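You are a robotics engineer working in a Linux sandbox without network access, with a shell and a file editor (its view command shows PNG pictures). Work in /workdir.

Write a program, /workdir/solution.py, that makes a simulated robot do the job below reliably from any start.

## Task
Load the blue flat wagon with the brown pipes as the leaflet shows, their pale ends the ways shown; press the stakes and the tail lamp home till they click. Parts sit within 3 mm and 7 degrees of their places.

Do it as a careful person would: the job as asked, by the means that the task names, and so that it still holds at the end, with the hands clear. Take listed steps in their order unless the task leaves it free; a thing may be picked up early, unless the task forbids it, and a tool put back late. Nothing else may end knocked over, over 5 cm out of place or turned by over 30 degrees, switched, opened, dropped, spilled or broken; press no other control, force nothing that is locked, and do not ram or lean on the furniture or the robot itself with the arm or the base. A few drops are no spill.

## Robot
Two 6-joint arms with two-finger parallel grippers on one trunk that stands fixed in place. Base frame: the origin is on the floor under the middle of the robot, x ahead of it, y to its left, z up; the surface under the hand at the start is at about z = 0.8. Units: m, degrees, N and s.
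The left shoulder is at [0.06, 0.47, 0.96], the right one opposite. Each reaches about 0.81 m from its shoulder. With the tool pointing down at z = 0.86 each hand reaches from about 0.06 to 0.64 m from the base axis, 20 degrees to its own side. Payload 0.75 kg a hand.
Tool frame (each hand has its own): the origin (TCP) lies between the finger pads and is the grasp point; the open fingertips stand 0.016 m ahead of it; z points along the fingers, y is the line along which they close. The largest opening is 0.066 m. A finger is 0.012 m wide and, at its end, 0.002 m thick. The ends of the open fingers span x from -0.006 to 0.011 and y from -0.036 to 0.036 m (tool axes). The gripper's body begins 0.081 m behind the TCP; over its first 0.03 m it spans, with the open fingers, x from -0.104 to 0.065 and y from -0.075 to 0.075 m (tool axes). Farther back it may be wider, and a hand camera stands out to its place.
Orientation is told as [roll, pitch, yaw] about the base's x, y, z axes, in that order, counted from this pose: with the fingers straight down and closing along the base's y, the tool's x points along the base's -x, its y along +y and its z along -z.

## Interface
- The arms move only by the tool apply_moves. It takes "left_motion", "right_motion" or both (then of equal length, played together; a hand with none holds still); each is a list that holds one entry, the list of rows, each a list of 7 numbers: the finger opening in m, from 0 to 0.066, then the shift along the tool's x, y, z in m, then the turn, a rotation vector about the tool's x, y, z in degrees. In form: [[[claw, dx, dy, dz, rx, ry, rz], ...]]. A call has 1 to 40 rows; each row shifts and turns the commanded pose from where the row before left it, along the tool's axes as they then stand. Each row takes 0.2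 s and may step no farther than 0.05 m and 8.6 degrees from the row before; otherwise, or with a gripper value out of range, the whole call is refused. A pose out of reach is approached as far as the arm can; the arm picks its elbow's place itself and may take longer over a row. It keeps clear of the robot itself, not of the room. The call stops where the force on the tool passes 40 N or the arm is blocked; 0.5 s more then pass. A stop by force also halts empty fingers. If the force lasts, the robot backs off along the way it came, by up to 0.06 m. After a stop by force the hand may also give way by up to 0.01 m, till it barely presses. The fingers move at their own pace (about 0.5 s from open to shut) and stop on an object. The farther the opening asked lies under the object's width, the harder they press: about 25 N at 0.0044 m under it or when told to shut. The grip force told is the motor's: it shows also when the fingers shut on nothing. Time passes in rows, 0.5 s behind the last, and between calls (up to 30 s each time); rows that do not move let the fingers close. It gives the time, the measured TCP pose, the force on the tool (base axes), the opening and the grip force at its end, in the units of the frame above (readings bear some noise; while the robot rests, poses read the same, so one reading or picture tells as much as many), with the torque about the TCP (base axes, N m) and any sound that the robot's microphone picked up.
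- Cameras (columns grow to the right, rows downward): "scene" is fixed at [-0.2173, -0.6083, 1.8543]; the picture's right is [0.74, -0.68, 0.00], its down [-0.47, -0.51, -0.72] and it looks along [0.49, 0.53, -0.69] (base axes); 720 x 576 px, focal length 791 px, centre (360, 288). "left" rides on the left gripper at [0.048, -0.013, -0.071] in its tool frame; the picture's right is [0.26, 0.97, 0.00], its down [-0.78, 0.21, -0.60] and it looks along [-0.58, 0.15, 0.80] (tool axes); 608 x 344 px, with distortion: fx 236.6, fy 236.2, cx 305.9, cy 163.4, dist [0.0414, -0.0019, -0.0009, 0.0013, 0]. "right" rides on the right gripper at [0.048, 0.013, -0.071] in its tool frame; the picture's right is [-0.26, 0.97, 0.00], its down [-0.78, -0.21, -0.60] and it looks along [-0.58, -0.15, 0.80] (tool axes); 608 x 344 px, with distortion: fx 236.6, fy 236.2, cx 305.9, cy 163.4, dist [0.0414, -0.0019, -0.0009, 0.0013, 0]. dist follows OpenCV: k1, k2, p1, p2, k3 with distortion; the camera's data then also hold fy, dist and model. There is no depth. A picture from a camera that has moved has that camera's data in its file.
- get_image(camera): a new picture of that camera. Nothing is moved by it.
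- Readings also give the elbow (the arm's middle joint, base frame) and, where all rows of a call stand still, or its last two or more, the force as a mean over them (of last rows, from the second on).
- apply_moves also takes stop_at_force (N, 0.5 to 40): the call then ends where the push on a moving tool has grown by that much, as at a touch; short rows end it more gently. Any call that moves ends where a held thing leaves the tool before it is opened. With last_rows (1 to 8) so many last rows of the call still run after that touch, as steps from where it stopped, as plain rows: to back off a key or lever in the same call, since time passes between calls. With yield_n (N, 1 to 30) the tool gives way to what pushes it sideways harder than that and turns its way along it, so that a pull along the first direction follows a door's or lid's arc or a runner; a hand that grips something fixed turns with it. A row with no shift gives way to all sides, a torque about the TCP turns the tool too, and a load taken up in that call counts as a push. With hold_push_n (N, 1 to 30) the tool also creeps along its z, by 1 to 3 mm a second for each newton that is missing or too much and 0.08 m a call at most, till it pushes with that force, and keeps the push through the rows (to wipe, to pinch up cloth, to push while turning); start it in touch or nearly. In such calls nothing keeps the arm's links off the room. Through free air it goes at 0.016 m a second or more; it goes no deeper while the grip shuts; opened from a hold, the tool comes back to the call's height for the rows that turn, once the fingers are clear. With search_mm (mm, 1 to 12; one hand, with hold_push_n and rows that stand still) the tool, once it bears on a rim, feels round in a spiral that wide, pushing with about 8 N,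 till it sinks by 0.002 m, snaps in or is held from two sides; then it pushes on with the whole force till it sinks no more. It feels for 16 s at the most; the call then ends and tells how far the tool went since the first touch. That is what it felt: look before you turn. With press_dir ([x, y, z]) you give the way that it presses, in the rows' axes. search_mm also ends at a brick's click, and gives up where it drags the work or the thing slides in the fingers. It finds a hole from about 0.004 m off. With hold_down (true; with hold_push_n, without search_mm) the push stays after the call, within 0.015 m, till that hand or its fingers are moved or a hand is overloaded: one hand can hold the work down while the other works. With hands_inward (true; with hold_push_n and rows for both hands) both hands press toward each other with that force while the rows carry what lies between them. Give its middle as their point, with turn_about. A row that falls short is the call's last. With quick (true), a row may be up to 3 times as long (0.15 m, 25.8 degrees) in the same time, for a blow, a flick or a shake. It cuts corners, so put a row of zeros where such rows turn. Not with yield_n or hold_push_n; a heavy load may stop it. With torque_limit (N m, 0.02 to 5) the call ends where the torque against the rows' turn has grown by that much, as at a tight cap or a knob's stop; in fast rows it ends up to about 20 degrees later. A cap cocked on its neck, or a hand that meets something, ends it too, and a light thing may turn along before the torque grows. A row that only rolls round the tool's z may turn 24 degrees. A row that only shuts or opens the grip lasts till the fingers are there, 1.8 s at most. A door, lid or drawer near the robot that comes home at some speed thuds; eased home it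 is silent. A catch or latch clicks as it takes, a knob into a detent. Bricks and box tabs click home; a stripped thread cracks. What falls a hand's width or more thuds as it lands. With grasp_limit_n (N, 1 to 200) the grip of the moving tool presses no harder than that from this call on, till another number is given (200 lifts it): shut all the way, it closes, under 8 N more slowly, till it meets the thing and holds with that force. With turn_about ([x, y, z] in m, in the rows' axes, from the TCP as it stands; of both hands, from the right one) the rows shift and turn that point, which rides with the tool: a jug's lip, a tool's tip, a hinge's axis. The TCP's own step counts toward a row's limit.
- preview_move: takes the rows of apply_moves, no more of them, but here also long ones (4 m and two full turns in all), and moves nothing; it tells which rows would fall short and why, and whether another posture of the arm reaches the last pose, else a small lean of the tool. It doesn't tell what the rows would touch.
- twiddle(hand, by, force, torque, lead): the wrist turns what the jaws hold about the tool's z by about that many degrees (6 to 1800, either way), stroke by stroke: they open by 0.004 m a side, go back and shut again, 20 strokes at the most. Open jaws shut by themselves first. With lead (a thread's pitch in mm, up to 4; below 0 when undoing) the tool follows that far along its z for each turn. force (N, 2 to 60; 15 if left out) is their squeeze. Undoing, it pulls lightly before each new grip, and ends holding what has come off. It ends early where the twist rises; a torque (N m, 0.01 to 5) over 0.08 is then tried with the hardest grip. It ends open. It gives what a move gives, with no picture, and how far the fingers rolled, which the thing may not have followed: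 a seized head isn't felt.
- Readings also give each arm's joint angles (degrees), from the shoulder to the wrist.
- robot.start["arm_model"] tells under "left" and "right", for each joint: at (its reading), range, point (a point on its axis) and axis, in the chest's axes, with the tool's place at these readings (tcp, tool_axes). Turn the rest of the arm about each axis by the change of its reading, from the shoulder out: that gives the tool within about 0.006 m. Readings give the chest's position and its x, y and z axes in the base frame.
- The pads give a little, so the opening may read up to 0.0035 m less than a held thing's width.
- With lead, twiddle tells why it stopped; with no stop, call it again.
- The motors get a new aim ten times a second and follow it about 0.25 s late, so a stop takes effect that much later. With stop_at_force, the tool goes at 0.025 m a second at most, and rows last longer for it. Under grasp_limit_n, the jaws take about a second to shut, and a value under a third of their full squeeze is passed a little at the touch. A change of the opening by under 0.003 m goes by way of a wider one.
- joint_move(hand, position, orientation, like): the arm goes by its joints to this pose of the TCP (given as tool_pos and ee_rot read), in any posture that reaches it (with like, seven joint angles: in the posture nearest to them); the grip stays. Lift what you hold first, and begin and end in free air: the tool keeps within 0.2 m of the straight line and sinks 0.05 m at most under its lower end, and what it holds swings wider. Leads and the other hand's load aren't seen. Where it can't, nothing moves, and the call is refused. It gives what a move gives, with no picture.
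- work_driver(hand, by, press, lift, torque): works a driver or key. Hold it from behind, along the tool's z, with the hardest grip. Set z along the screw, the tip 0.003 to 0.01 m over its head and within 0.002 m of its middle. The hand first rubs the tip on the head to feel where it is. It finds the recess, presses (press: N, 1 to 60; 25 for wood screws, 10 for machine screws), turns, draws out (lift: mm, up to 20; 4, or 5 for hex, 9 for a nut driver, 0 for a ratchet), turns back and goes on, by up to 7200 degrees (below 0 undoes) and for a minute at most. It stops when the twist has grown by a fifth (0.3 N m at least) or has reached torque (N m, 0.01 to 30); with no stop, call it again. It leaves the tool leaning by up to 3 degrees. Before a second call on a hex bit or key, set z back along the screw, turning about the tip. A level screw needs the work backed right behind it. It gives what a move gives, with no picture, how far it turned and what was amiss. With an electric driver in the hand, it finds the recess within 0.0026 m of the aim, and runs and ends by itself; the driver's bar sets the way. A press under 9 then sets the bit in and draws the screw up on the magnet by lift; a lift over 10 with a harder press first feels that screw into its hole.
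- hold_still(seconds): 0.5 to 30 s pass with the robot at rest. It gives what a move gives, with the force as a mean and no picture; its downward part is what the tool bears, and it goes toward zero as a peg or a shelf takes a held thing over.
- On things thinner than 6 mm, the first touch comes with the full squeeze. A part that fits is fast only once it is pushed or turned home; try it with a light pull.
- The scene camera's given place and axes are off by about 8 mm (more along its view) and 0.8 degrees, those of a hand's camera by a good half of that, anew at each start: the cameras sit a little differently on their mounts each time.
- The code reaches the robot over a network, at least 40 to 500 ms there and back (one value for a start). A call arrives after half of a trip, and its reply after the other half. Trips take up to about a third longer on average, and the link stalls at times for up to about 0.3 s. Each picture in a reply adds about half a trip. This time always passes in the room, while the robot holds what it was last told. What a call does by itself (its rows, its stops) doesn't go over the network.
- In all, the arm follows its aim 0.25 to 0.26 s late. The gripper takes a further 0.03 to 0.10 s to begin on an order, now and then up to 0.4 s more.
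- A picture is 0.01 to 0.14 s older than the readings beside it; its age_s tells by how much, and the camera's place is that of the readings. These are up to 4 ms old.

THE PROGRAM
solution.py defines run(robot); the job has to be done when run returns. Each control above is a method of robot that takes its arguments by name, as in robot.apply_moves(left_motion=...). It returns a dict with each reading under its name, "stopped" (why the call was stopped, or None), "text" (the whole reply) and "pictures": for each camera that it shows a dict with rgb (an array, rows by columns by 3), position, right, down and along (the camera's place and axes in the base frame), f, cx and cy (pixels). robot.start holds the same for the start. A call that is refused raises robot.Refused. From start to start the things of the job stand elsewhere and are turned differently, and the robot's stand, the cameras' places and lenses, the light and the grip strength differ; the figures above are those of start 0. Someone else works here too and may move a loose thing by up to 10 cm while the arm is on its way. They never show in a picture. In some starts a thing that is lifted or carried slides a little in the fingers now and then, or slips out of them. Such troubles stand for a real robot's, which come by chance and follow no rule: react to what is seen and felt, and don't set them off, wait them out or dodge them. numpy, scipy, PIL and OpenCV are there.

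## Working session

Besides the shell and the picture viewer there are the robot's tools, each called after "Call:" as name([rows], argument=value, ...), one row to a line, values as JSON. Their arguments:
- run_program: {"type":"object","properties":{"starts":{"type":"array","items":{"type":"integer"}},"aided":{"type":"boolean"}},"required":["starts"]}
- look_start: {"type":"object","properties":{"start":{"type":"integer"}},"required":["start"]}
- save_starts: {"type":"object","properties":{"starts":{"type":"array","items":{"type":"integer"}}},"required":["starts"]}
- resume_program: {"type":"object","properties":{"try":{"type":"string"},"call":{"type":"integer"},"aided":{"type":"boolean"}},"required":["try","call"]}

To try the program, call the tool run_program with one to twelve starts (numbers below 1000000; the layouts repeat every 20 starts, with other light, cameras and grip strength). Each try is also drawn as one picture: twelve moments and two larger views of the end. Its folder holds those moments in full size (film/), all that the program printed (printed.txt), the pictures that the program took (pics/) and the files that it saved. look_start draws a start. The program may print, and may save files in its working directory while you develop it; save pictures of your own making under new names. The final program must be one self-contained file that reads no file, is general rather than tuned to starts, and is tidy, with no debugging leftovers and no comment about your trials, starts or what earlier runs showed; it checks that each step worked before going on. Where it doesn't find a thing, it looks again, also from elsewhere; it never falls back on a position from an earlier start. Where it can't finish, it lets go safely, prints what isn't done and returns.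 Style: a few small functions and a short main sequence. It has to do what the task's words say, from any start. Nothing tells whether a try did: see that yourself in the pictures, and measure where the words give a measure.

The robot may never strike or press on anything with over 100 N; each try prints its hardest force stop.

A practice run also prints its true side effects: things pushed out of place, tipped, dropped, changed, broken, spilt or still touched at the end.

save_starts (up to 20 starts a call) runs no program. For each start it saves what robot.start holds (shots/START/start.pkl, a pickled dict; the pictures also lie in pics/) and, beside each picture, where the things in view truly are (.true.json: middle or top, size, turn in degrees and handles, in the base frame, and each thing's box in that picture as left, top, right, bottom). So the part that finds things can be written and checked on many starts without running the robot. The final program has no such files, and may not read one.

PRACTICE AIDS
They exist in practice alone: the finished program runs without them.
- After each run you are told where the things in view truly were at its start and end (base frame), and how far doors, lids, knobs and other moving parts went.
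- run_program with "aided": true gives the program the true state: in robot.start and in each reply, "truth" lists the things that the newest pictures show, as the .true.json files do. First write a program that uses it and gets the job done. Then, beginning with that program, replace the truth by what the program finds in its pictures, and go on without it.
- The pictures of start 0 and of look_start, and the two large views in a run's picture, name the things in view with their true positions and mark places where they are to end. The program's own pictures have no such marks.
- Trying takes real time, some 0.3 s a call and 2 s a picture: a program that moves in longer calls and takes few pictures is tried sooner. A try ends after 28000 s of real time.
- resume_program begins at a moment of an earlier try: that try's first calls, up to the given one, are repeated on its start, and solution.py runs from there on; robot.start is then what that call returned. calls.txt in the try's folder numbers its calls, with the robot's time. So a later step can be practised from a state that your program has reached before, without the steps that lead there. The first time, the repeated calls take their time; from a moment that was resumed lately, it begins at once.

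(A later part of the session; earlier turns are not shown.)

Call:
run_program(starts=[40,41,46,48,49,52,54,51], aided=true)

```text
start 40: the program ran to its end; ended at 1867 s after 733 calls; force stops 0; side effects: none; picture: runs/018_start40/film.png
truly, at the start (base frame, m): brown pipe middle [0.33, -0.13, 0.83], turned -90.0 degrees; brown pipe middle [0.377, -0.13, 0.83], turned -90.0 degrees; wooden saddle middle [0.568, 0.113, 0.82], turned 28.0 degrees; wooden saddle middle [0.349, 0.04, 0.82], turned -85.0 degrees; brown pipe middle [0.424, -0.13, 0.83], turned -90.0 degrees; brown pipe middle [0.471, -0.13, 0.83], turned -90.0 degrees; wooden saddle middle [0.544, 0.012, 0.82], turned 2.0 degrees; wooden saddle middle [0.396, -0.017, 0.82], turned 89.0 degrees; brown pipe middle [0.518, -0.13, 0.83], turned -90.0 degrees; brown pipe middle [0.565, -0.13, 0.83], turned -90.0 degrees; yellow stake middle [0.35, 0.325, 0.854], turned -90.0 degrees; yellow stake middle [0.35, 0.279, 0.854], turned -90.0 degrees; yellow stake middle [0.35, 0.233, 0.854], turned -90.0 degrees; yellow stake middle [0.35, 0.187, 0.854], turned -90.0 degrees; red tail lamp middle [0.361, 0.438, 0.826], turned 168.0 degrees; blue flat wagon middle [0.492, 0.096, 0.855], turned -90.0 degrees
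truly, at the end (base frame, m): brown pipe middle [0.33, -0.13, 0.83], turned -90.0 degrees; brown pipe middle [0.377, -0.13, 0.83], turned -90.0 degrees; wooden saddle middle [0.51, 0.153, 0.877], turned 18.0 degrees; wooden saddle middle [0.349, 0.04, 0.82], turned -85.0 degrees; brown pipe middle [0.424, -0.13, 0.83], turned -90.0 degrees; brown pipe middle [0.471, -0.13, 0.83], turned -90.0 degrees; wooden saddle middle [0.606, 0.026, 0.816], turned -90.0 degrees; wooden saddle middle [0.396, -0.017, 0.82], turned 89.0 degrees; brown pipe middle [0.518, -0.13, 0.83], turned -90.0 degrees; brown pipe middle [0.565, -0.13, 0.83], turned -90.0 degrees; yellow stake middle [0.455, 0.052, 0.906], turned -114.0 degrees; yellow stake middle [0.531, 0.052, 0.906], turned -114.0 degrees; yellow stake middle [0.531, 0.136, 0.906], turned -115.0 degrees; yellow stake middle [0.42, 0.187, 0.818], turned 176.0 degrees; red tail lamp middle [0.361, 0.438, 0.826], turned 168.0 degrees; leaflet middle [0.493, 0.446, 0.947], turned -90.0 degrees
truly, parts that move: blue flat wagon second wheelset turns from 0 (shut) to 360 (open) degrees: 0 at the start, -2.5 to 6.1 on the way, 6.1 at the end; blue flat wagon first wheelset turns from 0 (shut) to 360 (open) degrees: -0 at the start, -3.2 to 1.6 on the way, -2.9 at the end; signal arm turns from 0 (shut) to 45 (open) degrees: -0 at the start, -0 to -0 on the way, -0 at the end; signal lever turns from 0 (shut) to 45 (open) degrees: -0 at the start, -0 to -0 on the way, -0 at the end; digger stick turns from 0 (shut) to 28 (open) degrees: -0 at the start, -0 to -0 on the way, -0 at the end
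Setback: the stake does not go in.
Setback: the fingers did not get the stake.
Setback: the fingers did not get the stake.
Setback: the stake does not go in.
Setback: the stake does not go in.
Not finished: no stake can be brought to its place. Still to go on the wagon: stake, pipe, pipe, saddle, saddle, pipe, pipe, saddle, saddle, pipe, pipe, lamp.
1867 733 147

start 41: the program ran to its end; ended at 1121 s after 463 calls; force stops 0; side effects: none; picture: runs/018_start41/film.png
truly, at the start (base frame, m): brown pipe middle [0.33, -0.13, 0.83], turned -90.0 degrees; brown pipe middle [0.377, -0.13, 0.83], turned -90.0 degrees; wooden saddle middle [0.403, 0.135, 0.82], turned -76.0 degrees; wooden saddle middle [0.331, 0.097, 0.82], turned 176.0 degrees; brown pipe middle [0.424, -0.13, 0.83], turned -90.0 degrees; brown pipe middle [0.471, -0.13, 0.83], turned -90.0 degrees; wooden saddle middle [0.364, 0.032, 0.82], turned -90.0 degrees; wooden saddle middle [0.578, 0.051, 0.82], turned 154.0 degrees; brown pipe middle [0.518, -0.13, 0.83], turned -90.0 degrees; brown pipe middle [0.565, -0.13, 0.83], turned -90.0 degrees; yellow stake middle [0.35, 0.325, 0.854], turned -90.0 degrees; yellow stake middle [0.35, 0.279, 0.854], turned -90.0 degrees; yellow stake middle [0.35, 0.233, 0.854], turned -90.0 degrees; yellow stake middle [0.35, 0.187, 0.854], turned -90.0 degrees; red tail lamp middle [0.332, 0.457, 0.826], turned 41.0 degrees; blue flat wagon middle [0.492, 0.096, 0.855], turned -90.0 degrees
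truly, at the end (base frame, m): brown pipe middle [0.51, 0.096, 0.882], turned -90.0 degrees; brown pipe middle [0.473, 0.096, 0.881], turned -90.0 degrees; wooden saddle middle [0.491, 0.138, 0.925], turned -89.0 degrees; wooden saddle middle [0.492, 0.137, 0.898], turned -90.0 degrees; brown pipe middle [0.51, 0.094, 0.908], turned 90.0 degrees; brown pipe middle [0.473, 0.095, 0.908], turned 90.0 degrees; brown pipe middle [0.473, 0.095, 0.935], turned -89.0 degrees; brown pipe middle [0.51, 0.097, 0.935], turned -89.0 degrees; yellow stake middle [0.53, 0.138, 0.906], turned -125.0 degrees; yellow stake middle [0.454, 0.137, 0.906], turned -90.0 degrees; red tail lamp middle [0.492, -0.004, 0.879], turned -21.0 degrees; leaflet middle [0.493, 0.446, 0.947], turned -90.0 degrees; pipe loading board middle [0.447, 0.22, 0.831], turned -90.0 degrees; blue flat wagon first wheelset middle [0.492, 0.161, 0.837], turned to -1.4 degrees (shut 0.0, open 360.0); blue flat wagon middle [0.492, 0.097, 0.855], turned -90.0 degrees
truly, parts that move: signal lever turns from 0 (shut) to 45 (open) degrees: -0 at the start, -0 to -0 on the way, -0 at the end; blue flat wagon second wheelset turns from 0 (shut) to 360 (open) degrees: 2.2 at the start, -0.9 to 3.7 on the way, -0.7 at the end; blue flat wagon first wheelset turns from 0 (shut) to 360 (open) degrees: -1.4 at the start, -1.4 to -1.4 on the way, -1.4 at the end
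1121 463 103

start 46: the program ran to its end; ended at 1908 s after 818 calls; force stops 0; side effects: none; picture: runs/018_start46/film.png
truly, at the start (base frame, m): brown pipe middle [0.33, -0.13, 0.83], turned -90.0 degrees; brown pipe middle [0.377, -0.13, 0.83], turned -90.0 degrees; wooden saddle middle [0.366, 0.115, 0.82], turned 81.0 degrees; wooden saddle middle [0.364, 0.08, 0.82], turned -90.0 degrees; brown pipe middle [0.424, -0.13, 0.83], turned -90.0 degrees; brown pipe middle [0.471, -0.13, 0.83], turned -90.0 degrees; wooden saddle middle [0.565, 0.018, 0.82], turned 36.0 degrees; wooden saddle middle [0.349, 0.018, 0.82], turned -100.0 degrees; brown pipe middle [0.518, -0.13, 0.83], turned -90.0 degrees; brown pipe middle [0.565, -0.13, 0.83], turned -90.0 degrees; yellow stake middle [0.35, 0.325, 0.854], turned -90.0 degrees; yellow stake middle [0.35, 0.279, 0.854], turned -90.0 degrees; yellow stake middle [0.35, 0.233, 0.854], turned -90.0 degrees; yellow stake middle [0.35, 0.187, 0.854], turned -90.0 degrees; red tail lamp middle [0.35, 0.38, 0.826], turned -90.0 degrees; blue flat wagon middle [0.492, 0.096, 0.855], turned -90.0 degrees
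truly, at the end (base frame, m): brown pipe middle [0.33, -0.13, 0.83], turned -90.0 degrees; brown pipe middle [0.377, -0.13, 0.83], turned -90.0 degrees; wooden saddle middle [0.366, 0.115, 0.82], turned 81.0 degrees; wooden saddle middle [0.364, 0.08, 0.82], turned -90.0 degrees; brown pipe middle [0.424, -0.13, 0.83], turned -90.0 degrees; brown pipe middle [0.471, -0.13, 0.83], turned -90.0 degrees; wooden saddle middle [0.565, 0.018, 0.82], turned 36.0 degrees; wooden saddle middle [0.349, 0.018, 0.82], turned -100.0 degrees; brown pipe middle [0.518, -0.13, 0.83], turned -90.0 degrees; brown pipe middle [0.565, -0.13, 0.83], turned -90.0 degrees; yellow stake middle [0.363, 0.341, 0.818], turned -146.0 degrees; yellow stake middle [0.354, 0.272, 0.83], turned -135.0 degrees; yellow stake middle [0.352, 0.202, 0.818], turned -102.0 degrees; yellow stake middle [0.379, 0.164, 0.825], turned -143.0 degrees; red tail lamp middle [0.35, 0.38, 0.826], turned -90.0 degrees; leaflet middle [0.493, 0.446, 0.947], turned -90.0 degrees
truly, parts that move: signal lever turns from 0 (shut) to 45 (open) degrees: -0 at the start, -0 to -0 on the way, -0 at the end; blue flat wagon first wheelset turns from 0 (shut) to 360 (open) degrees: 2 at the start, 2 to 2 on the way, 2 at the end
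Setback: the place is out of reach.
Setback: the stake does not go in.
Setback: the saddle is not where it was.
Setback: the place is out of reach.
Setback: the stake does not go in.
Setback: the place is out of reach.
Setback: the stake does not go in.
Setback: the stake is not where it was.
Setback: the fingers did not get the stake.
Setback: the stake is not where it was.
Setback: the fingers did not get the stake.
Setback: the stake is not where it was.
Setback: the place is out of reach.
Setback: the stake does not go in.
Setback: the fingers did not get the stake.
Not finished: a stake could not be put in place. Still to go on the wagon: stake, stake, stake, stake, pipe, pipe, saddle, saddle, pipe, pipe, saddle, saddle, pipe, pipe, lamp.
1908 818 183

start 48: the program ran to its end; ended at 3200 s after 1270 calls; force stops 3, the hardest at 42 N; side effects: none; picture: runs/018_start48/film.png
truly, at the start (base frame, m): brown pipe middle [0.38, -0.03, 0.83], turned -90.0 degrees; brown pipe middle [0.427, -0.03, 0.83], turned -90.0 degrees; wooden saddle middle [0.479, 0.26, 0.82], turned -160.0 degrees; wooden saddle middle [0.628, 0.191, 0.82], turned -149.0 degrees; brown pipe middle [0.474, -0.03, 0.83], turned -90.0 degrees; brown pipe middle [0.521, -0.03, 0.83], turned -90.0 degrees; wooden saddle middle [0.398, 0.214, 0.82], turned -45.0 degrees; wooden saddle middle [0.388, 0.083, 0.82], turned -108.0 degrees; brown pipe middle [0.568, -0.03, 0.83], turned -90.0 degrees; brown pipe middle [0.615, -0.03, 0.83], turned -90.0 degrees; yellow stake middle [0.4, 0.425, 0.854], turned -90.0 degrees; yellow stake middle [0.4, 0.379, 0.854], turned -90.0 degrees; yellow stake middle [0.4, 0.333, 0.854], turned -90.0 degrees; yellow stake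 middle [0.4, 0.287, 0.854], turned -90.0 degrees; red tail lamp middle [0.38, 0.518, 0.826], turned 18.0 degrees; blue flat wagon middle [0.542, 0.196, 0.855], turned -90.0 degrees
truly, at the end (base frame, m): brown pipe middle [0.383, -0.031, 0.83], turned -90.0 degrees; brown pipe middle [0.43, -0.031, 0.83], turned -90.0 degrees; wooden saddle middle [0.453, 0.184, 0.82], turned -148.0 degrees; wooden saddle middle [0.4, 0.129, 0.82], turned -117.0 degrees; brown pipe middle [0.477, -0.031, 0.83], turned -90.0 degrees; brown pipe middle [0.524, -0.031, 0.83], turned -90.0 degrees; wooden saddle middle [0.4, 0.213, 0.82], turned -45.0 degrees; wooden saddle middle [0.39, 0.082, 0.82], turned -108.0 degrees; brown pipe middle [0.618, -0.031, 0.83], turned -90.0 degrees; yellow stake middle [0.582, 0.152, 0.906], turned 136.0 degrees; yellow stake middle [0.506, 0.152, 0.906], turned -155.0 degrees; yellow stake middle [0.439, 0.323, 0.818], turned -125.0 degrees; yellow stake middle [0.422, 0.279, 0.818], turned -154.0 degrees; red tail lamp middle [0.381, 0.517, 0.826], turned 18.0 degrees; leaflet middle [0.544, 0.545, 0.947], turned -90.0 degrees; pipe loading board middle [0.499, 0.319, 0.831], turned -90.0 degrees
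truly, parts that move: blue flat wagon second wheelset turns from 0 (shut) to 360 (open) degrees: 0 at the start, -2.4 to 2.5 on the way, -2.4 at the end; signal arm turns from 0 (shut) to 45 (open) degrees: -0 at the start, -0 to -0 on the way, -0 at the end; blue flat wagon first wheelset turns from 0 (shut) to 360 (open) degrees: -0 at the start, -2.4 to 11.8 on the way, 11.8 at the end; green locomotive second wheelset turns from 0 (shut) to 360 (open) degrees: -0 at the start, -0 to -0 on the way, -0 at the end
Setback: the stake does not go in.
Setback: the stake does not go in.
Setback: the fingers did not get the stake.
Setback: the fingers did not get the stake.
Setback: the stake does not go in.
Setback: the stake is not where it was.
Setback: the stake does not go in.
Setback: the stake does not go in.
Setback: the left arm was stopped (stopped in row 10 (left hand): the force on the tool passed its limit at 40 N (the readings are from after the stop); the commanded pose is now the measured one).
Setback: the stake does not go in.
Setback: the stake does not go in.
Setback: the left arm was stopped (stopped in row 1 (left hand): the force on the tool passed its limit at 40 N (the readings are from after the stop); the commanded pose is now the measured one).
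Setback: the left arm was stopped (stopped in row 9 (left hand): the force on the tool passed its limit at 42 N (the readings are from after the stop); the commanded pose is now the measured one).
Setback: the stake does not go in.
Not finished: a stake could not be put in place. Still to go on the wagon: stake, stake, pipe, pipe, saddle, saddle, pipe, pipe, saddle, saddle, pipe, pipe, lamp.
3200 1270 226

start 49: the program ran to its end; ended at 1174 s after 485 calls; force stops 0; side effects: none; picture: runs/018_start49/film.png
truly, at the start (base frame, m): brown pipe middle [0.28, -0.13, 0.83], turned -90.0 degrees; brown pipe middle [0.327, -0.13, 0.83], turned -90.0 degrees; wooden saddle middle [0.386, 0.013, 0.82], turned -2.0 degrees; wooden saddle middle [0.314, 0.08, 0.82], turned -90.0 degrees; brown pipe middle [0.374, -0.13, 0.83], turned -90.0 degrees; brown pipe middle [0.421, -0.13, 0.83], turned -90.0 degrees; wooden saddle middle [0.314, 0.032, 0.82], turned -90.0 degrees; wooden saddle middle [0.314, -0.016, 0.82], turned -90.0 degrees; brown pipe middle [0.468, -0.13, 0.83], turned -90.0 degrees; brown pipe middle [0.515, -0.13, 0.83], turned -90.0 degrees; yellow stake middle [0.3, 0.325, 0.854], turned -90.0 degrees; yellow stake middle [0.3, 0.279, 0.854], turned -90.0 degrees; yellow stake middle [0.3, 0.233, 0.854], turned -90.0 degrees; yellow stake middle [0.3, 0.187, 0.854], turned -90.0 degrees; red tail lamp middle [0.353, 0.17, 0.826], turned 172.0 degrees; blue flat wagon middle [0.442, 0.096, 0.855], turned -90.0 degrees
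truly, at the end (base frame, m): brown pipe middle [0.462, 0.095, 0.881], turned -90.0 degrees; brown pipe middle [0.424, 0.096, 0.881], turned -90.0 degrees; wooden saddle middle [0.443, 0.137, 0.925], turned -90.0 degrees; wooden saddle middle [0.444, 0.138, 0.898], turned -90.0 degrees; brown pipe middle [0.462, 0.095, 0.908], turned 90.0 degrees; brown pipe middle [0.425, 0.096, 0.935], turned -90.0 degrees; wooden saddle middle [0.444, 0.054, 0.925], turned -90.0 degrees; wooden saddle middle [0.444, 0.053, 0.898], turned -90.0 degrees; brown pipe middle [0.425, 0.084, 0.908], turned -90.0 degrees; brown pipe middle [0.462, 0.097, 0.935], turned -90.0 degrees; yellow stake middle [0.405, 0.137, 0.906], turned -76.0 degrees; yellow stake middle [0.405, 0.053, 0.906], turned -102.0 degrees; yellow stake middle [0.481, 0.053, 0.906], turned -89.0 degrees; red tail lamp middle [0.443, -0.004, 0.879], turned -176.0 degrees; leaflet middle [0.443, 0.446, 0.947], turned -90.0 degrees; pipe loading board middle [0.397, 0.22, 0.831], turned -90.0 degrees
truly, parts that move: blue flat wagon second wheelset turns from 0 (shut) to 360 (open) degrees: 0 at the start, -2.5 to 2.9 on the way, -2.5 at the end; signal arm turns from 0 (shut) to 45 (open) degrees: -0 at the start, -0 to -0 on the way, -0 at the end; signal lever turns from 0 (shut) to 45 (open) degrees: -0 at the start, -0 to -0 on the way, -0 at the end
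1173 485 115

start 52: the program ran to its end; ended at 615 s after 201 calls; force stops 0; side effects: none; picture: runs/018_start52/film.png
truly, at the start (base frame, m): brown pipe middle [0.33, -0.13, 0.83], turned -90.0 degrees; brown pipe middle [0.377, -0.13, 0.83], turned -90.0 degrees; wooden saddle middle [0.577, -0.005, 0.82], turned -123.0 degrees; wooden saddle middle [0.364, 0.08, 0.82], turned -90.0 degrees; brown pipe middle [0.424, -0.13, 0.83], turned -90.0 degrees; brown pipe middle [0.471, -0.13, 0.83], turned -90.0 degrees; wooden saddle middle [0.364, 0.032, 0.82], turned -90.0 degrees; wooden saddle middle [0.393, 0.114, 0.82], turned -97.0 degrees; brown pipe middle [0.518, -0.13, 0.83], turned -90.0 degrees; brown pipe middle [0.565, -0.13, 0.83], turned -90.0 degrees; yellow stake middle [0.35, 0.325, 0.854], turned -90.0 degrees; yellow stake middle [0.35, 0.279, 0.854], turned -90.0 degrees; yellow stake middle [0.35, 0.233, 0.854], turned -90.0 degrees; yellow stake middle [0.35, 0.187, 0.854], turned -90.0 degrees; red tail lamp middle [0.352, 0.414, 0.826], turned -116.0 degrees; blue flat wagon middle [0.492, 0.096, 0.855], turned -90.0 degrees
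truly, at the end (base frame, m): brown pipe middle [0.33, -0.13, 0.83], turned -90.0 degrees; brown pipe middle [0.377, -0.13, 0.83], turned -90.0 degrees; wooden saddle middle [0.364, 0.08, 0.82], turned -90.0 degrees; brown pipe middle [0.424, -0.13, 0.83], turned -90.0 degrees; brown pipe middle [0.471, -0.13, 0.83], turned -90.0 degrees; wooden saddle middle [0.364, 0.032, 0.82], turned -90.0 degrees; wooden saddle middle [0.393, 0.114, 0.82], turned -97.0 degrees; brown pipe middle [0.518, -0.13, 0.83], turned -90.0 degrees; brown pipe middle [0.565, -0.13, 0.83], turned -90.0 degrees; yellow stake middle [0.53, 0.136, 0.906], turned -116.0 degrees; yellow stake middle [0.453, 0.053, 0.906], turned -78.0 degrees; yellow stake middle [0.353, 0.31, 0.818], turned -97.0 degrees; red tail lamp middle [0.352, 0.414, 0.826], turned -116.0 degrees; leaflet middle [0.493, 0.446, 0.947], turned -90.0 degrees; pipe loading board middle [0.447, 0.22, 0.831], turned -90.0 degrees; blue flat wagon middle [0.491, 0.096, 0.855], turned -90.0 degrees
truly, parts that move: signal arm turns from 0 (shut) to 45 (open) degrees: -0 at the start, -0 to -0 on the way, -0 at the end; blue flat wagon second wheelset turns from 0 (shut) to 360 (open) degrees: 0 at the start, 0 to 0 on the way, 0 at the end; signal lever turns from 0 (shut) to 45 (open) degrees: -0 at the start, -0 to -0 on the way, -0 at the end
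Setback: the place is out of reach.
Setback: the place is out of reach.
Setback: the place is out of reach.
Setback: the left arm was stopped (stopped in row 15 (left hand): the held thing left the tool; the commanded pose is now the measured one).
Setback: the stake is not where it was.
Setback: the place is out of reach.
Not finished: no stake can be brought to its place. Still to go on the wagon: stake, pipe, pipe, saddle, saddle, pipe, pipe, saddle, saddle, pipe, pipe, lamp.
615 201 102

start 54: the program ran to its end; ended at 973 s after 414 calls; force stops 0; side effects: none; picture: runs/018_start54/film.png
truly, at the start (base frame, m): brown pipe middle [0.28, -0.08, 0.83], turned -90.0 degrees; brown pipe middle [0.327, -0.08, 0.83], turned -90.0 degrees; wooden saddle middle [0.314, 0.178, 0.82], turned -90.0 degrees; wooden saddle middle [0.314, 0.13, 0.82], turned -90.0 degrees; brown pipe middle [0.374, -0.08, 0.83], turned -90.0 degrees; brown pipe middle [0.421, -0.08, 0.83], turned -90.0 degrees; wooden saddle middle [0.314, 0.082, 0.82], turned -90.0 degrees; wooden saddle middle [0.515, 0.053, 0.82], turned 28.0 degrees; brown pipe middle [0.468, -0.08, 0.83], turned -90.0 degrees; brown pipe middle [0.515, -0.08, 0.83], turned -90.0 degrees; yellow stake middle [0.3, 0.375, 0.854], turned -90.0 degrees; yellow stake middle [0.3, 0.329, 0.854], turned -90.0 degrees; yellow stake middle [0.3, 0.283, 0.854], turned -90.0 degrees; yellow stake middle [0.3, 0.237, 0.854], turned -90.0 degrees; red tail lamp middle [0.31, 0.514, 0.826], turned -107.0 degrees; blue flat wagon middle [0.442, 0.146, 0.855], turned -90.0 degrees
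truly, at the end (base frame, m): brown pipe middle [0.461, 0.144, 0.881], turned -90.0 degrees; brown pipe middle [0.424, 0.145, 0.881], turned -90.0 degrees; wooden saddle middle [0.443, 0.103, 0.925], turned -90.0 degrees; wooden saddle middle [0.442, 0.103, 0.898], turned -90.0 degrees; brown pipe middle [0.461, 0.144, 0.908], turned 90.0 degrees; brown pipe middle [0.424, 0.145, 0.908], turned 90.0 degrees; wooden saddle middle [0.443, 0.187, 0.898], turned -90.0 degrees; wooden saddle middle [0.443, 0.115, 0.883], turned 178.0 degrees; brown pipe middle [0.468, -0.08, 0.83], turned -90.0 degrees; brown pipe middle [0.515, -0.08, 0.83], turned -90.0 degrees; yellow stake middle [0.48, 0.103, 0.906], turned -93.0 degrees; yellow stake middle [0.405, 0.187, 0.906], turned -90.0 degrees; yellow stake middle [0.481, 0.187, 0.906], turned -76.0 degrees; yellow stake middle [0.404, 0.103, 0.906], turned -132.0 degrees; red tail lamp middle [0.31, 0.514, 0.826], turned -107.0 degrees; leaflet middle [0.443, 0.496, 0.947], turned -90.0 degrees
truly, parts that move: signal arm turns from 0 (shut) to 45 (open) degrees: -0 at the start, -0 to -0 on the way, -0 at the end; signal lever turns from 0 (shut) to 45 (open) degrees: -0 at the start, -0 to -0 on the way, -0 at the end; blue flat wagon second wheelset turns from 0 (shut) to 360 (open) degrees: 3.1 at the start, 3.1 to 3.1 on the way, 3.1 at the end
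Not finished: no saddle is to be found. Still to go on the wagon: saddle, pipe, pipe, lamp.
973 414 104

start 51: the program ran to its end; ended at 1297 s after 577 calls; force stops 0; side effects: none; picture: runs/018_start51/film.png
truly, at the start (base frame, m): brown pipe middle [0.43, -0.13, 0.83], turned -90.0 degrees; brown pipe middle [0.477, -0.13, 0.83], turned -90.0 degrees; wooden saddle middle [0.433, 0.137, 0.82], turned 100.0 degrees; wooden saddle middle [0.464, 0.08, 0.82], turned -90.0 degrees; brown pipe middle [0.524, -0.13, 0.83], turned -90.0 degrees; brown pipe middle [0.571, -0.13, 0.83], turned -90.0 degrees; wooden saddle middle [0.464, 0.032, 0.82], turned -90.0 degrees; wooden saddle middle [0.464, -0.016, 0.82], turned -90.0 degrees; brown pipe middle [0.618, -0.13, 0.83], turned -90.0 degrees; brown pipe middle [0.665, -0.13, 0.83], turned -90.0 degrees; yellow stake middle [0.45, 0.325, 0.854], turned -90.0 degrees; yellow stake middle [0.45, 0.279, 0.854], turned -90.0 degrees; yellow stake middle [0.45, 0.233, 0.854], turned -90.0 degrees; yellow stake middle [0.45, 0.187, 0.854], turned -90.0 degrees; red tail lamp middle [0.475, 0.466, 0.826], turned 26.0 degrees; blue flat wagon middle [0.592, 0.096, 0.855], turned -90.0 degrees
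truly, at the end (base frame, m): brown pipe middle [0.611, 0.095, 0.881], turned -90.0 degrees; brown pipe middle [0.574, 0.095, 0.881], turned -90.0 degrees; wooden saddle middle [0.592, 0.137, 0.898], turned 90.0 degrees; wooden saddle middle [0.593, 0.053, 0.898], turned -90.0 degrees; brown pipe middle [0.611, 0.094, 0.908], turned 90.0 degrees; brown pipe middle [0.574, 0.096, 0.908], turned 90.0 degrees; wooden saddle middle [0.592, 0.137, 0.925], turned -90.0 degrees; wooden saddle middle [0.592, 0.053, 0.925], turned -90.0 degrees; yellow stake middle [0.554, 0.137, 0.906], turned -101.0 degrees; yellow stake middle [0.555, 0.053, 0.906], turned -101.0 degrees; red tail lamp middle [0.593, -0.004, 0.879], turned 1.0 degrees; leaflet middle [0.593, 0.446, 0.947], turned -90.0 degrees; pipe loading board middle [0.547, 0.22, 0.831], turned -90.0 degrees
truly, parts that move: signal arm turns from 0 (shut) to 45 (open) degrees: -0 at the start, -0 to -0 on the way, -0 at the end; blue flat wagon second wheelset turns from 0 (shut) to 360 (open) degrees: -1.2 at the start, -2.8 to 1 on the way, -1.5 at the end; signal lever turns from 0 (shut) to 45 (open) degrees: -0 at the start, -0 to -0 on the way, -0 at the end
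Setback: the saddle is not where it was.
1297 577 119
```

```bash
cd /workdir && wc -l src/* && cat dev/lg.sh && cat src/h_plan.py
```

```text
  122 src/a_geometry.py
  169 src/b_vision.py
  256 src/c_arm.py
   80 src/d_scene.py
  213 src/e_parts.py
  163 src/f_motion.py
   73 src/g_bench.py
  207 src/h_plan.py
  289 src/i_handle.py
  121 src/j_main.py
   32 src/x_dev.py
   22 src/y_creep.py
   86 src/y_hook.py
   18 src/y_prev.py
 1851 total
#!/bin/bash
# lg.sh run [from] [to]: compact log
awk -v a=${2:-0} -v b=${3:-99999} '$1>=a && $1<=b' /workdir/runs/$1/log.txt | grep -Ev "${X:- (view|wagon|calibrated|search|fingers|settled|lifted) }" | sed -E "s/apply_moves \{'heard': '([a-z ]*)'\}.*/\1/; s/([0-9]\.[0-9])0\b/\1/g; s/\.0\b//g; s/\b0\././g; s/ None//; s/^([0-9]+) [0-9]+ /\1 /" | cut -c1-${W:-150}

# ---------------------------------------------------------------- choosing how to hold a part

OUT_OF_REACH, AWKWARD = 1e3, 12.0
JOINT_RESERVE = np.array([3, 4, 7, 3, 4, 4])


def tip_hidden(arm, holds):
    """By how many degrees a stake's lower end is outside the part of the picture that the fingers leave clear."""
    x, _, z = (moved(holds, -36 * X[None])[:, 0] - arm.mount[:3, 3]).T
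    return np.clip(abs(np.degrees(np.arctan2(-x, z)) - 13) - 7, 0, 12)


def hold_costs(arm, kind):
    """What speaks against each hold: the part off balance, hard to see or near the palm, or a mishap with it."""
    palm = arm.balls[arm.balls[:, 4] == 0]
    gap = (distance(moved(inv(kind.holds), palm[:, :3]), kind.solids, 60.0) - palm[:, 3]).min(1)
    pads = (inv(kind.holds) @ PADS)[:, :3, 3]
    costs = OUT_OF_REACH * (gap < 4) + 0.03 * abs(pads[:, 0]) + 0.3 * abs(pads[:, 2])
    if kind is STAKE:
        costs += 0.5 * tip_hidden(arm, kind.holds) + 4 * (arm.name == "right")
    if kind is PIPE:
        costs += 3 * np.maximum(-kind.holds[:, 2, 0] * np.sign(kind.holds[:, 0, 0]) - 0.3, 0)
    return costs + sum(0.5 + 1.5 * (norm(untwist(inv(hold) @ kind.holds)) < 15) for hold in arm.failed_holds)


def way_out(saddle):
    """The poses that a hooked saddle goes through on its way up from the board, away from the wagon."""
    side = np.sign(saddle[..., 0, 3])
    drawn = shift(x=side * 16 * np.maximum(-side * saddle[..., 0, 0], 0)) @ saddle
    return [drawn, *[shift(x * side, 0, z) @ drawn @ LEANING for x, z in ((0, 0), (3, 8), (9, 30))]]


def stations(part, poses, holds):
    """The tool's poses at a part and on its way there and back."""
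    tools = poses @ inv(holds)
    if part.kind is HOOKED:
        return [tools, *[pose @ inv(holds) for pose in way_out(poses)[1::2]], shift(z=part.rise()) @ tools]
    return [tools, shift(z=part.rise()) @ tools, tools @ shift(z=-15), tools @ shift(z=-32)]


def reach_costs(arm, part, solids, holds, leeway=0.0):
    """For each hold, how awkward it is to have a part at its place, and its best pose there."""
    poses = part.pose @ part.kind.turns
    stages = stations(part, poses[:, None], holds)
    tilt = np.degrees(np.arccos(np.clip(-stages[0][..., 2, 2], -1, 1)))
    costs, usable, crowding = np.square(tilt / 45), tilt < 70, np.zeros(tilt.shape)
    reserve = np.clip(np.r_[10 - arm.balls[:, 2], np.full(11, 200)] / 30, 0, 8)
    for stage, tool in enumerate(stages):
        q = arm.solve(tool[usable], JOINT_RESERVE * (0.4 if leeway else 1))
        usable[usable] = reached = ~np.isnan(q[:, 0])
        q = q[reached]
        centres, radii = arm.body(q, part.opening())
        gaps = distance(centres, solids, 60.0) - radii - reserve
        strain = np.square(np.maximum(60 - q[:, 2], 0) / 15) + np.square(np.maximum(30 - q[:, 4], 0) / 12)
        costs[usable] += (strain + np.square(q[:, 3] / 70) + np.square(q[:, 5] / 150)) / 2 * (stage < 2)
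        crowding[usable] = np.maximum(crowding[usable], np.exp(-np.minimum(gaps, 20) / 2).sum(1) / 2)
        usable[usable] = gaps.min(1) > 0.3 - leeway
    costs = np.where(usable, costs + crowding, OUT_OF_REACH)
    return costs.min(0), poses[costs.argmin(0)]


def reaches(arms, part, solids):
    return [reach_costs(arm, part, solids, part.kind.holds) for arm in arms]


@dataclass(eq=False)
class Move:
    """One arm takes a part, which it thinks of as being at `source`, and puts it at `target`."""
    cost: float
    arm: Arm
    part: Part
    hold: np.ndarray
    source: np.ndarray
    target: Part


def best_move(arms, part, picks, target, places):
    moves = []
    for arm, (pick, sources), (place, _) in zip(arms, picks, places):
        costs = pick + place + hold_costs(arm, part.kind)
        best = costs.argmin()
        moves.append(Move(costs[best], arm, part, part.kind.holds[best], sources[best], target))
    return min(moves, key=lambda move: move.cost)


def layovers(kind, solids):
    """Free places where a part can be put down and taken up anew."""
    x, y, yaw = combinations(range(-170, -84, 14), [*range(-120, 71, 14), 420, 500], (0, 30, 60, 90, 120, 150))
    fitting = {STAKE: yaw < 0, PIPE: yaw == 90, SADDLE: yaw >= 0, LAMP: yaw == 0}[kind]
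    poses = (shift(x, y) @ spin("z", yaw) @ kind.rests[kind is PIPE])[fitting]
    if kind is PIPE:
        poses = np.concatenate([shift(*np.transpose(CRADLES), 16) @ spin("z", 90), poses])
    centres = moved(poses, kind.balls[:, :3])
    gaps = (distance(centres, [s for s in solids if s.pose[2, 3] + s.extent[2] > 10.5]) - kind.balls[:, 3]).min(1)
    free = (gaps > 10) & (centres[..., 0] - kind.balls[:, 3] > BOARD[0][0]).all(1)
    chosen = []
    for pose in poses[free][np.argsort(-np.minimum(gaps[free], 22), kind="stable")]:
        if all(norm((pose - other)[:3, 3]) + 60 * norm((pose - other)[:3, 0]) > 45 for other in chosen):
            chosen.append(pose)
    return [Part(kind, pose @ turn) for pose in chosen[:8] for turn in HALF_TURN[:1 + (kind is PIPE)]]


def slanting_holds():
    """Holds at the very end of a pipe that do not meet it squarely, and how unsure each is."""
    place, yaw, lean, flip = combinations((-71, 56), range(-20, 21, 10), range(-60, 61, 5), (0, 180))
    return shift(3.6, 0, 15) @ spin("z", flip) @ spin("y", lean) @ spin("z", yaw) @ shift(x=-place), np.square(yaw / 8)


def dig_out(bench, part):
    """Moves into the open for a part that is hemmed in, brushing its neighbours if need be."""
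    kind, solids, moves = part.kind, bench.solids(part), []
    for arm in bench.arms:
        holds, doubts = slanting_holds() if kind is PIPE else (kind.holds, hold_costs(arm, kind))
        picks, sources = reach_costs(arm, part, solids, holds, 4.5)
        good = np.argsort(picks + doubts)[:20]
        for spot in layovers(kind, solids):
            costs = (picks + doubts)[good] + reach_costs(arm, spot, solids, holds[good])[0]
            best = good[costs.argmin()]
            moves.append(Move(costs.min(), arm, part, holds[best], sources[best], spot))
    return moves


def least_effort(bench, part, solids):
    return min(costs.min() for costs, _ in reaches(bench.arms, part, solids))


def stuck_saddles(bench):
    """The saddles that lie where no fingers can get at them."""
    return [part for part in bench.loose if part.kind is SADDLE and least_effort(bench, part, FIXTURES + WAGON) > AWKWARD]


def ring_costs(arm, saddles, solids, holds, leeway):
    """For each hold on a hooked saddle, the least cost of having it at one of these places, and that place."""
    places, costs = [Part(HOOKED, saddle.pose @ turn) for saddle in saddles for turn in HALF_TURN], []
    for place in places:
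        shaft = moved(np.array([place.pose, *way_out(place.pose)]) @ IN_RING, STAKE.balls[2:, :3])
        ring, eyes = (place.pose @ IN_RING)[:3, 3] - 28 * Z, (place.pose @ inv(holds) @ arm.mount)[:, :3, 3] + 17 * Z
        hidden = distance(np.linspace(ring, eyes, 20)[2:], solids, 5.0).min(0) < 3
        is_blocked = distance(shaft, solids).min() < 5 - leeway
        costs.append(reach_costs(arm, place, solids, holds, leeway)[0] + 3 * hidden + 3 * (ring[1] > 200) + OUT_OF_REACH * is_blocked)
    return np.min(costs, 0), [places[index] for index in np.argmin(costs, 0)]


def casts(bench, arm, saddle, holds, leeway=0.0):
    """For each hold on a stake, the best move that lifts a saddle by a ring and lays it in the open."""
    solids, hooked = bench.solids(saddle), (holds[:, None] @ ROLLS @ inv(IN_RING)).reshape(-1, 4, 4)
    picks, sources = ring_costs(arm, [saddle], solids, hooked, leeway)
    places, spots = ring_costs(arm, layovers(SADDLE, solids), solids, hooked, leeway)
    best = (picks + places).reshape(len(holds), -1).argmin(1) + len(ROLLS) * np.arange(len(holds))
    return [Move(picks[k] + places[k], arm, saddle, hooked[k], sources[k].pose, spots[k]) for k in best]


def hooking_costs(bench, arm):
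    """For each hold on a stake, how awkward it makes the hooking of the stuck saddles."""
    costs, usable = np.zeros(len(STAKE.holds)), tip_hidden(arm, STAKE.holds) < 3
    for saddle in stuck_saddles(bench):
        costs[usable] += np.minimum([cast.cost for cast in casts(bench, arm, saddle, STAKE.holds[usable])], 60)
        costs[~usable] += 60
    return costs


def plan(bench, parts, home, coming=()):
    """The first move of the cheapest way to bring one of the parts home, by a layover if need be.

    `coming` are the parts that will be on the wagon by the time this one goes there.
    """
    arms, kind = bench.arms, home.kind
    extra = [solid for part in coming for solid in part.solids()]
    at_home = reaches(arms, home, bench.solids(parts[0] if len(parts) == 1 else None) + extra)
    if kind is STAKE:
        at_home = [(costs + hooking_costs(bench, arm), poses) for arm, (costs, poses) in zip(arms, at_home)]
    moves = [best_move(arms, part, reaches(arms, part, bench.solids(part) + extra), home, at_home) for part in parts]
    best = min(moves, key=lambda move: move.cost)
    least = best.cost
    if least > AWKWARD:
        at_parts = [reaches(arms, part, bench.solids(part)) for part in parts]
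        solids = bench.solids(parts[0] if len(parts) == 1 else None)
        spots = layovers(kind, solids)
        if kind is PIPE and home.pose[0, 3] > 0 and not coming:
            spots.append(Part(kind, shift(x=-2 * home.pose[0, 3]) @ home.pose))
        for spot in spots:
            at_spot = reaches(arms, spot, solids)
            second = best_move(arms, spot, reaches(arms, spot, solids + extra) if coming else at_spot, home, at_home)
            for part, at_part in zip(parts, at_parts):
                first = best_move(arms, part, at_part, spot, at_spot)
                if first.cost + second.cost + 3 < least:
                    least, best = first.cost + second.cost + 3, first
    if least >= OUT_OF_REACH:
        best = min([best] + [move for part in parts for move in dig_out(bench, part)], key=lambda move: move.cost)
        least = best.cost
    note("plan", kind.name, best.arm.name, least, best.target is home, (inv(best.hold) @ PADS)[:3, 3], best.source[:3, 3], best.target.pose[:3, 3], inv(best.hold)[:3, 1])  # DBG
    if least >= OUT_OF_REACH:
        raise Setback(f"no {kind.name} can be brought to its place")
    return best


def leaflet():
    """The parts at their places on the wagon, in the order of the leaflet's steps."""
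    steps = [Part(STAKE, shift(x, y, STAKE_TOP - 40) @ UPRIGHT) for x, y in SOCKETS]
    for layer, pale_way in enumerate((-90, 90, -90)):
        height = 67.6 + 26.6 * layer
        steps += [Part(PIPE, shift(x, 0, height) @ spin("z", pale_way)) for x in (19, -19)]
        if layer < 2:
            steps += [Part(SADDLE, shift(0, y, height + 16.5)) for y in (-42, 42)]
    return steps + [Part(LAMP, shift(*PIN, DECK + 13) @ UPRIGHT)]
```

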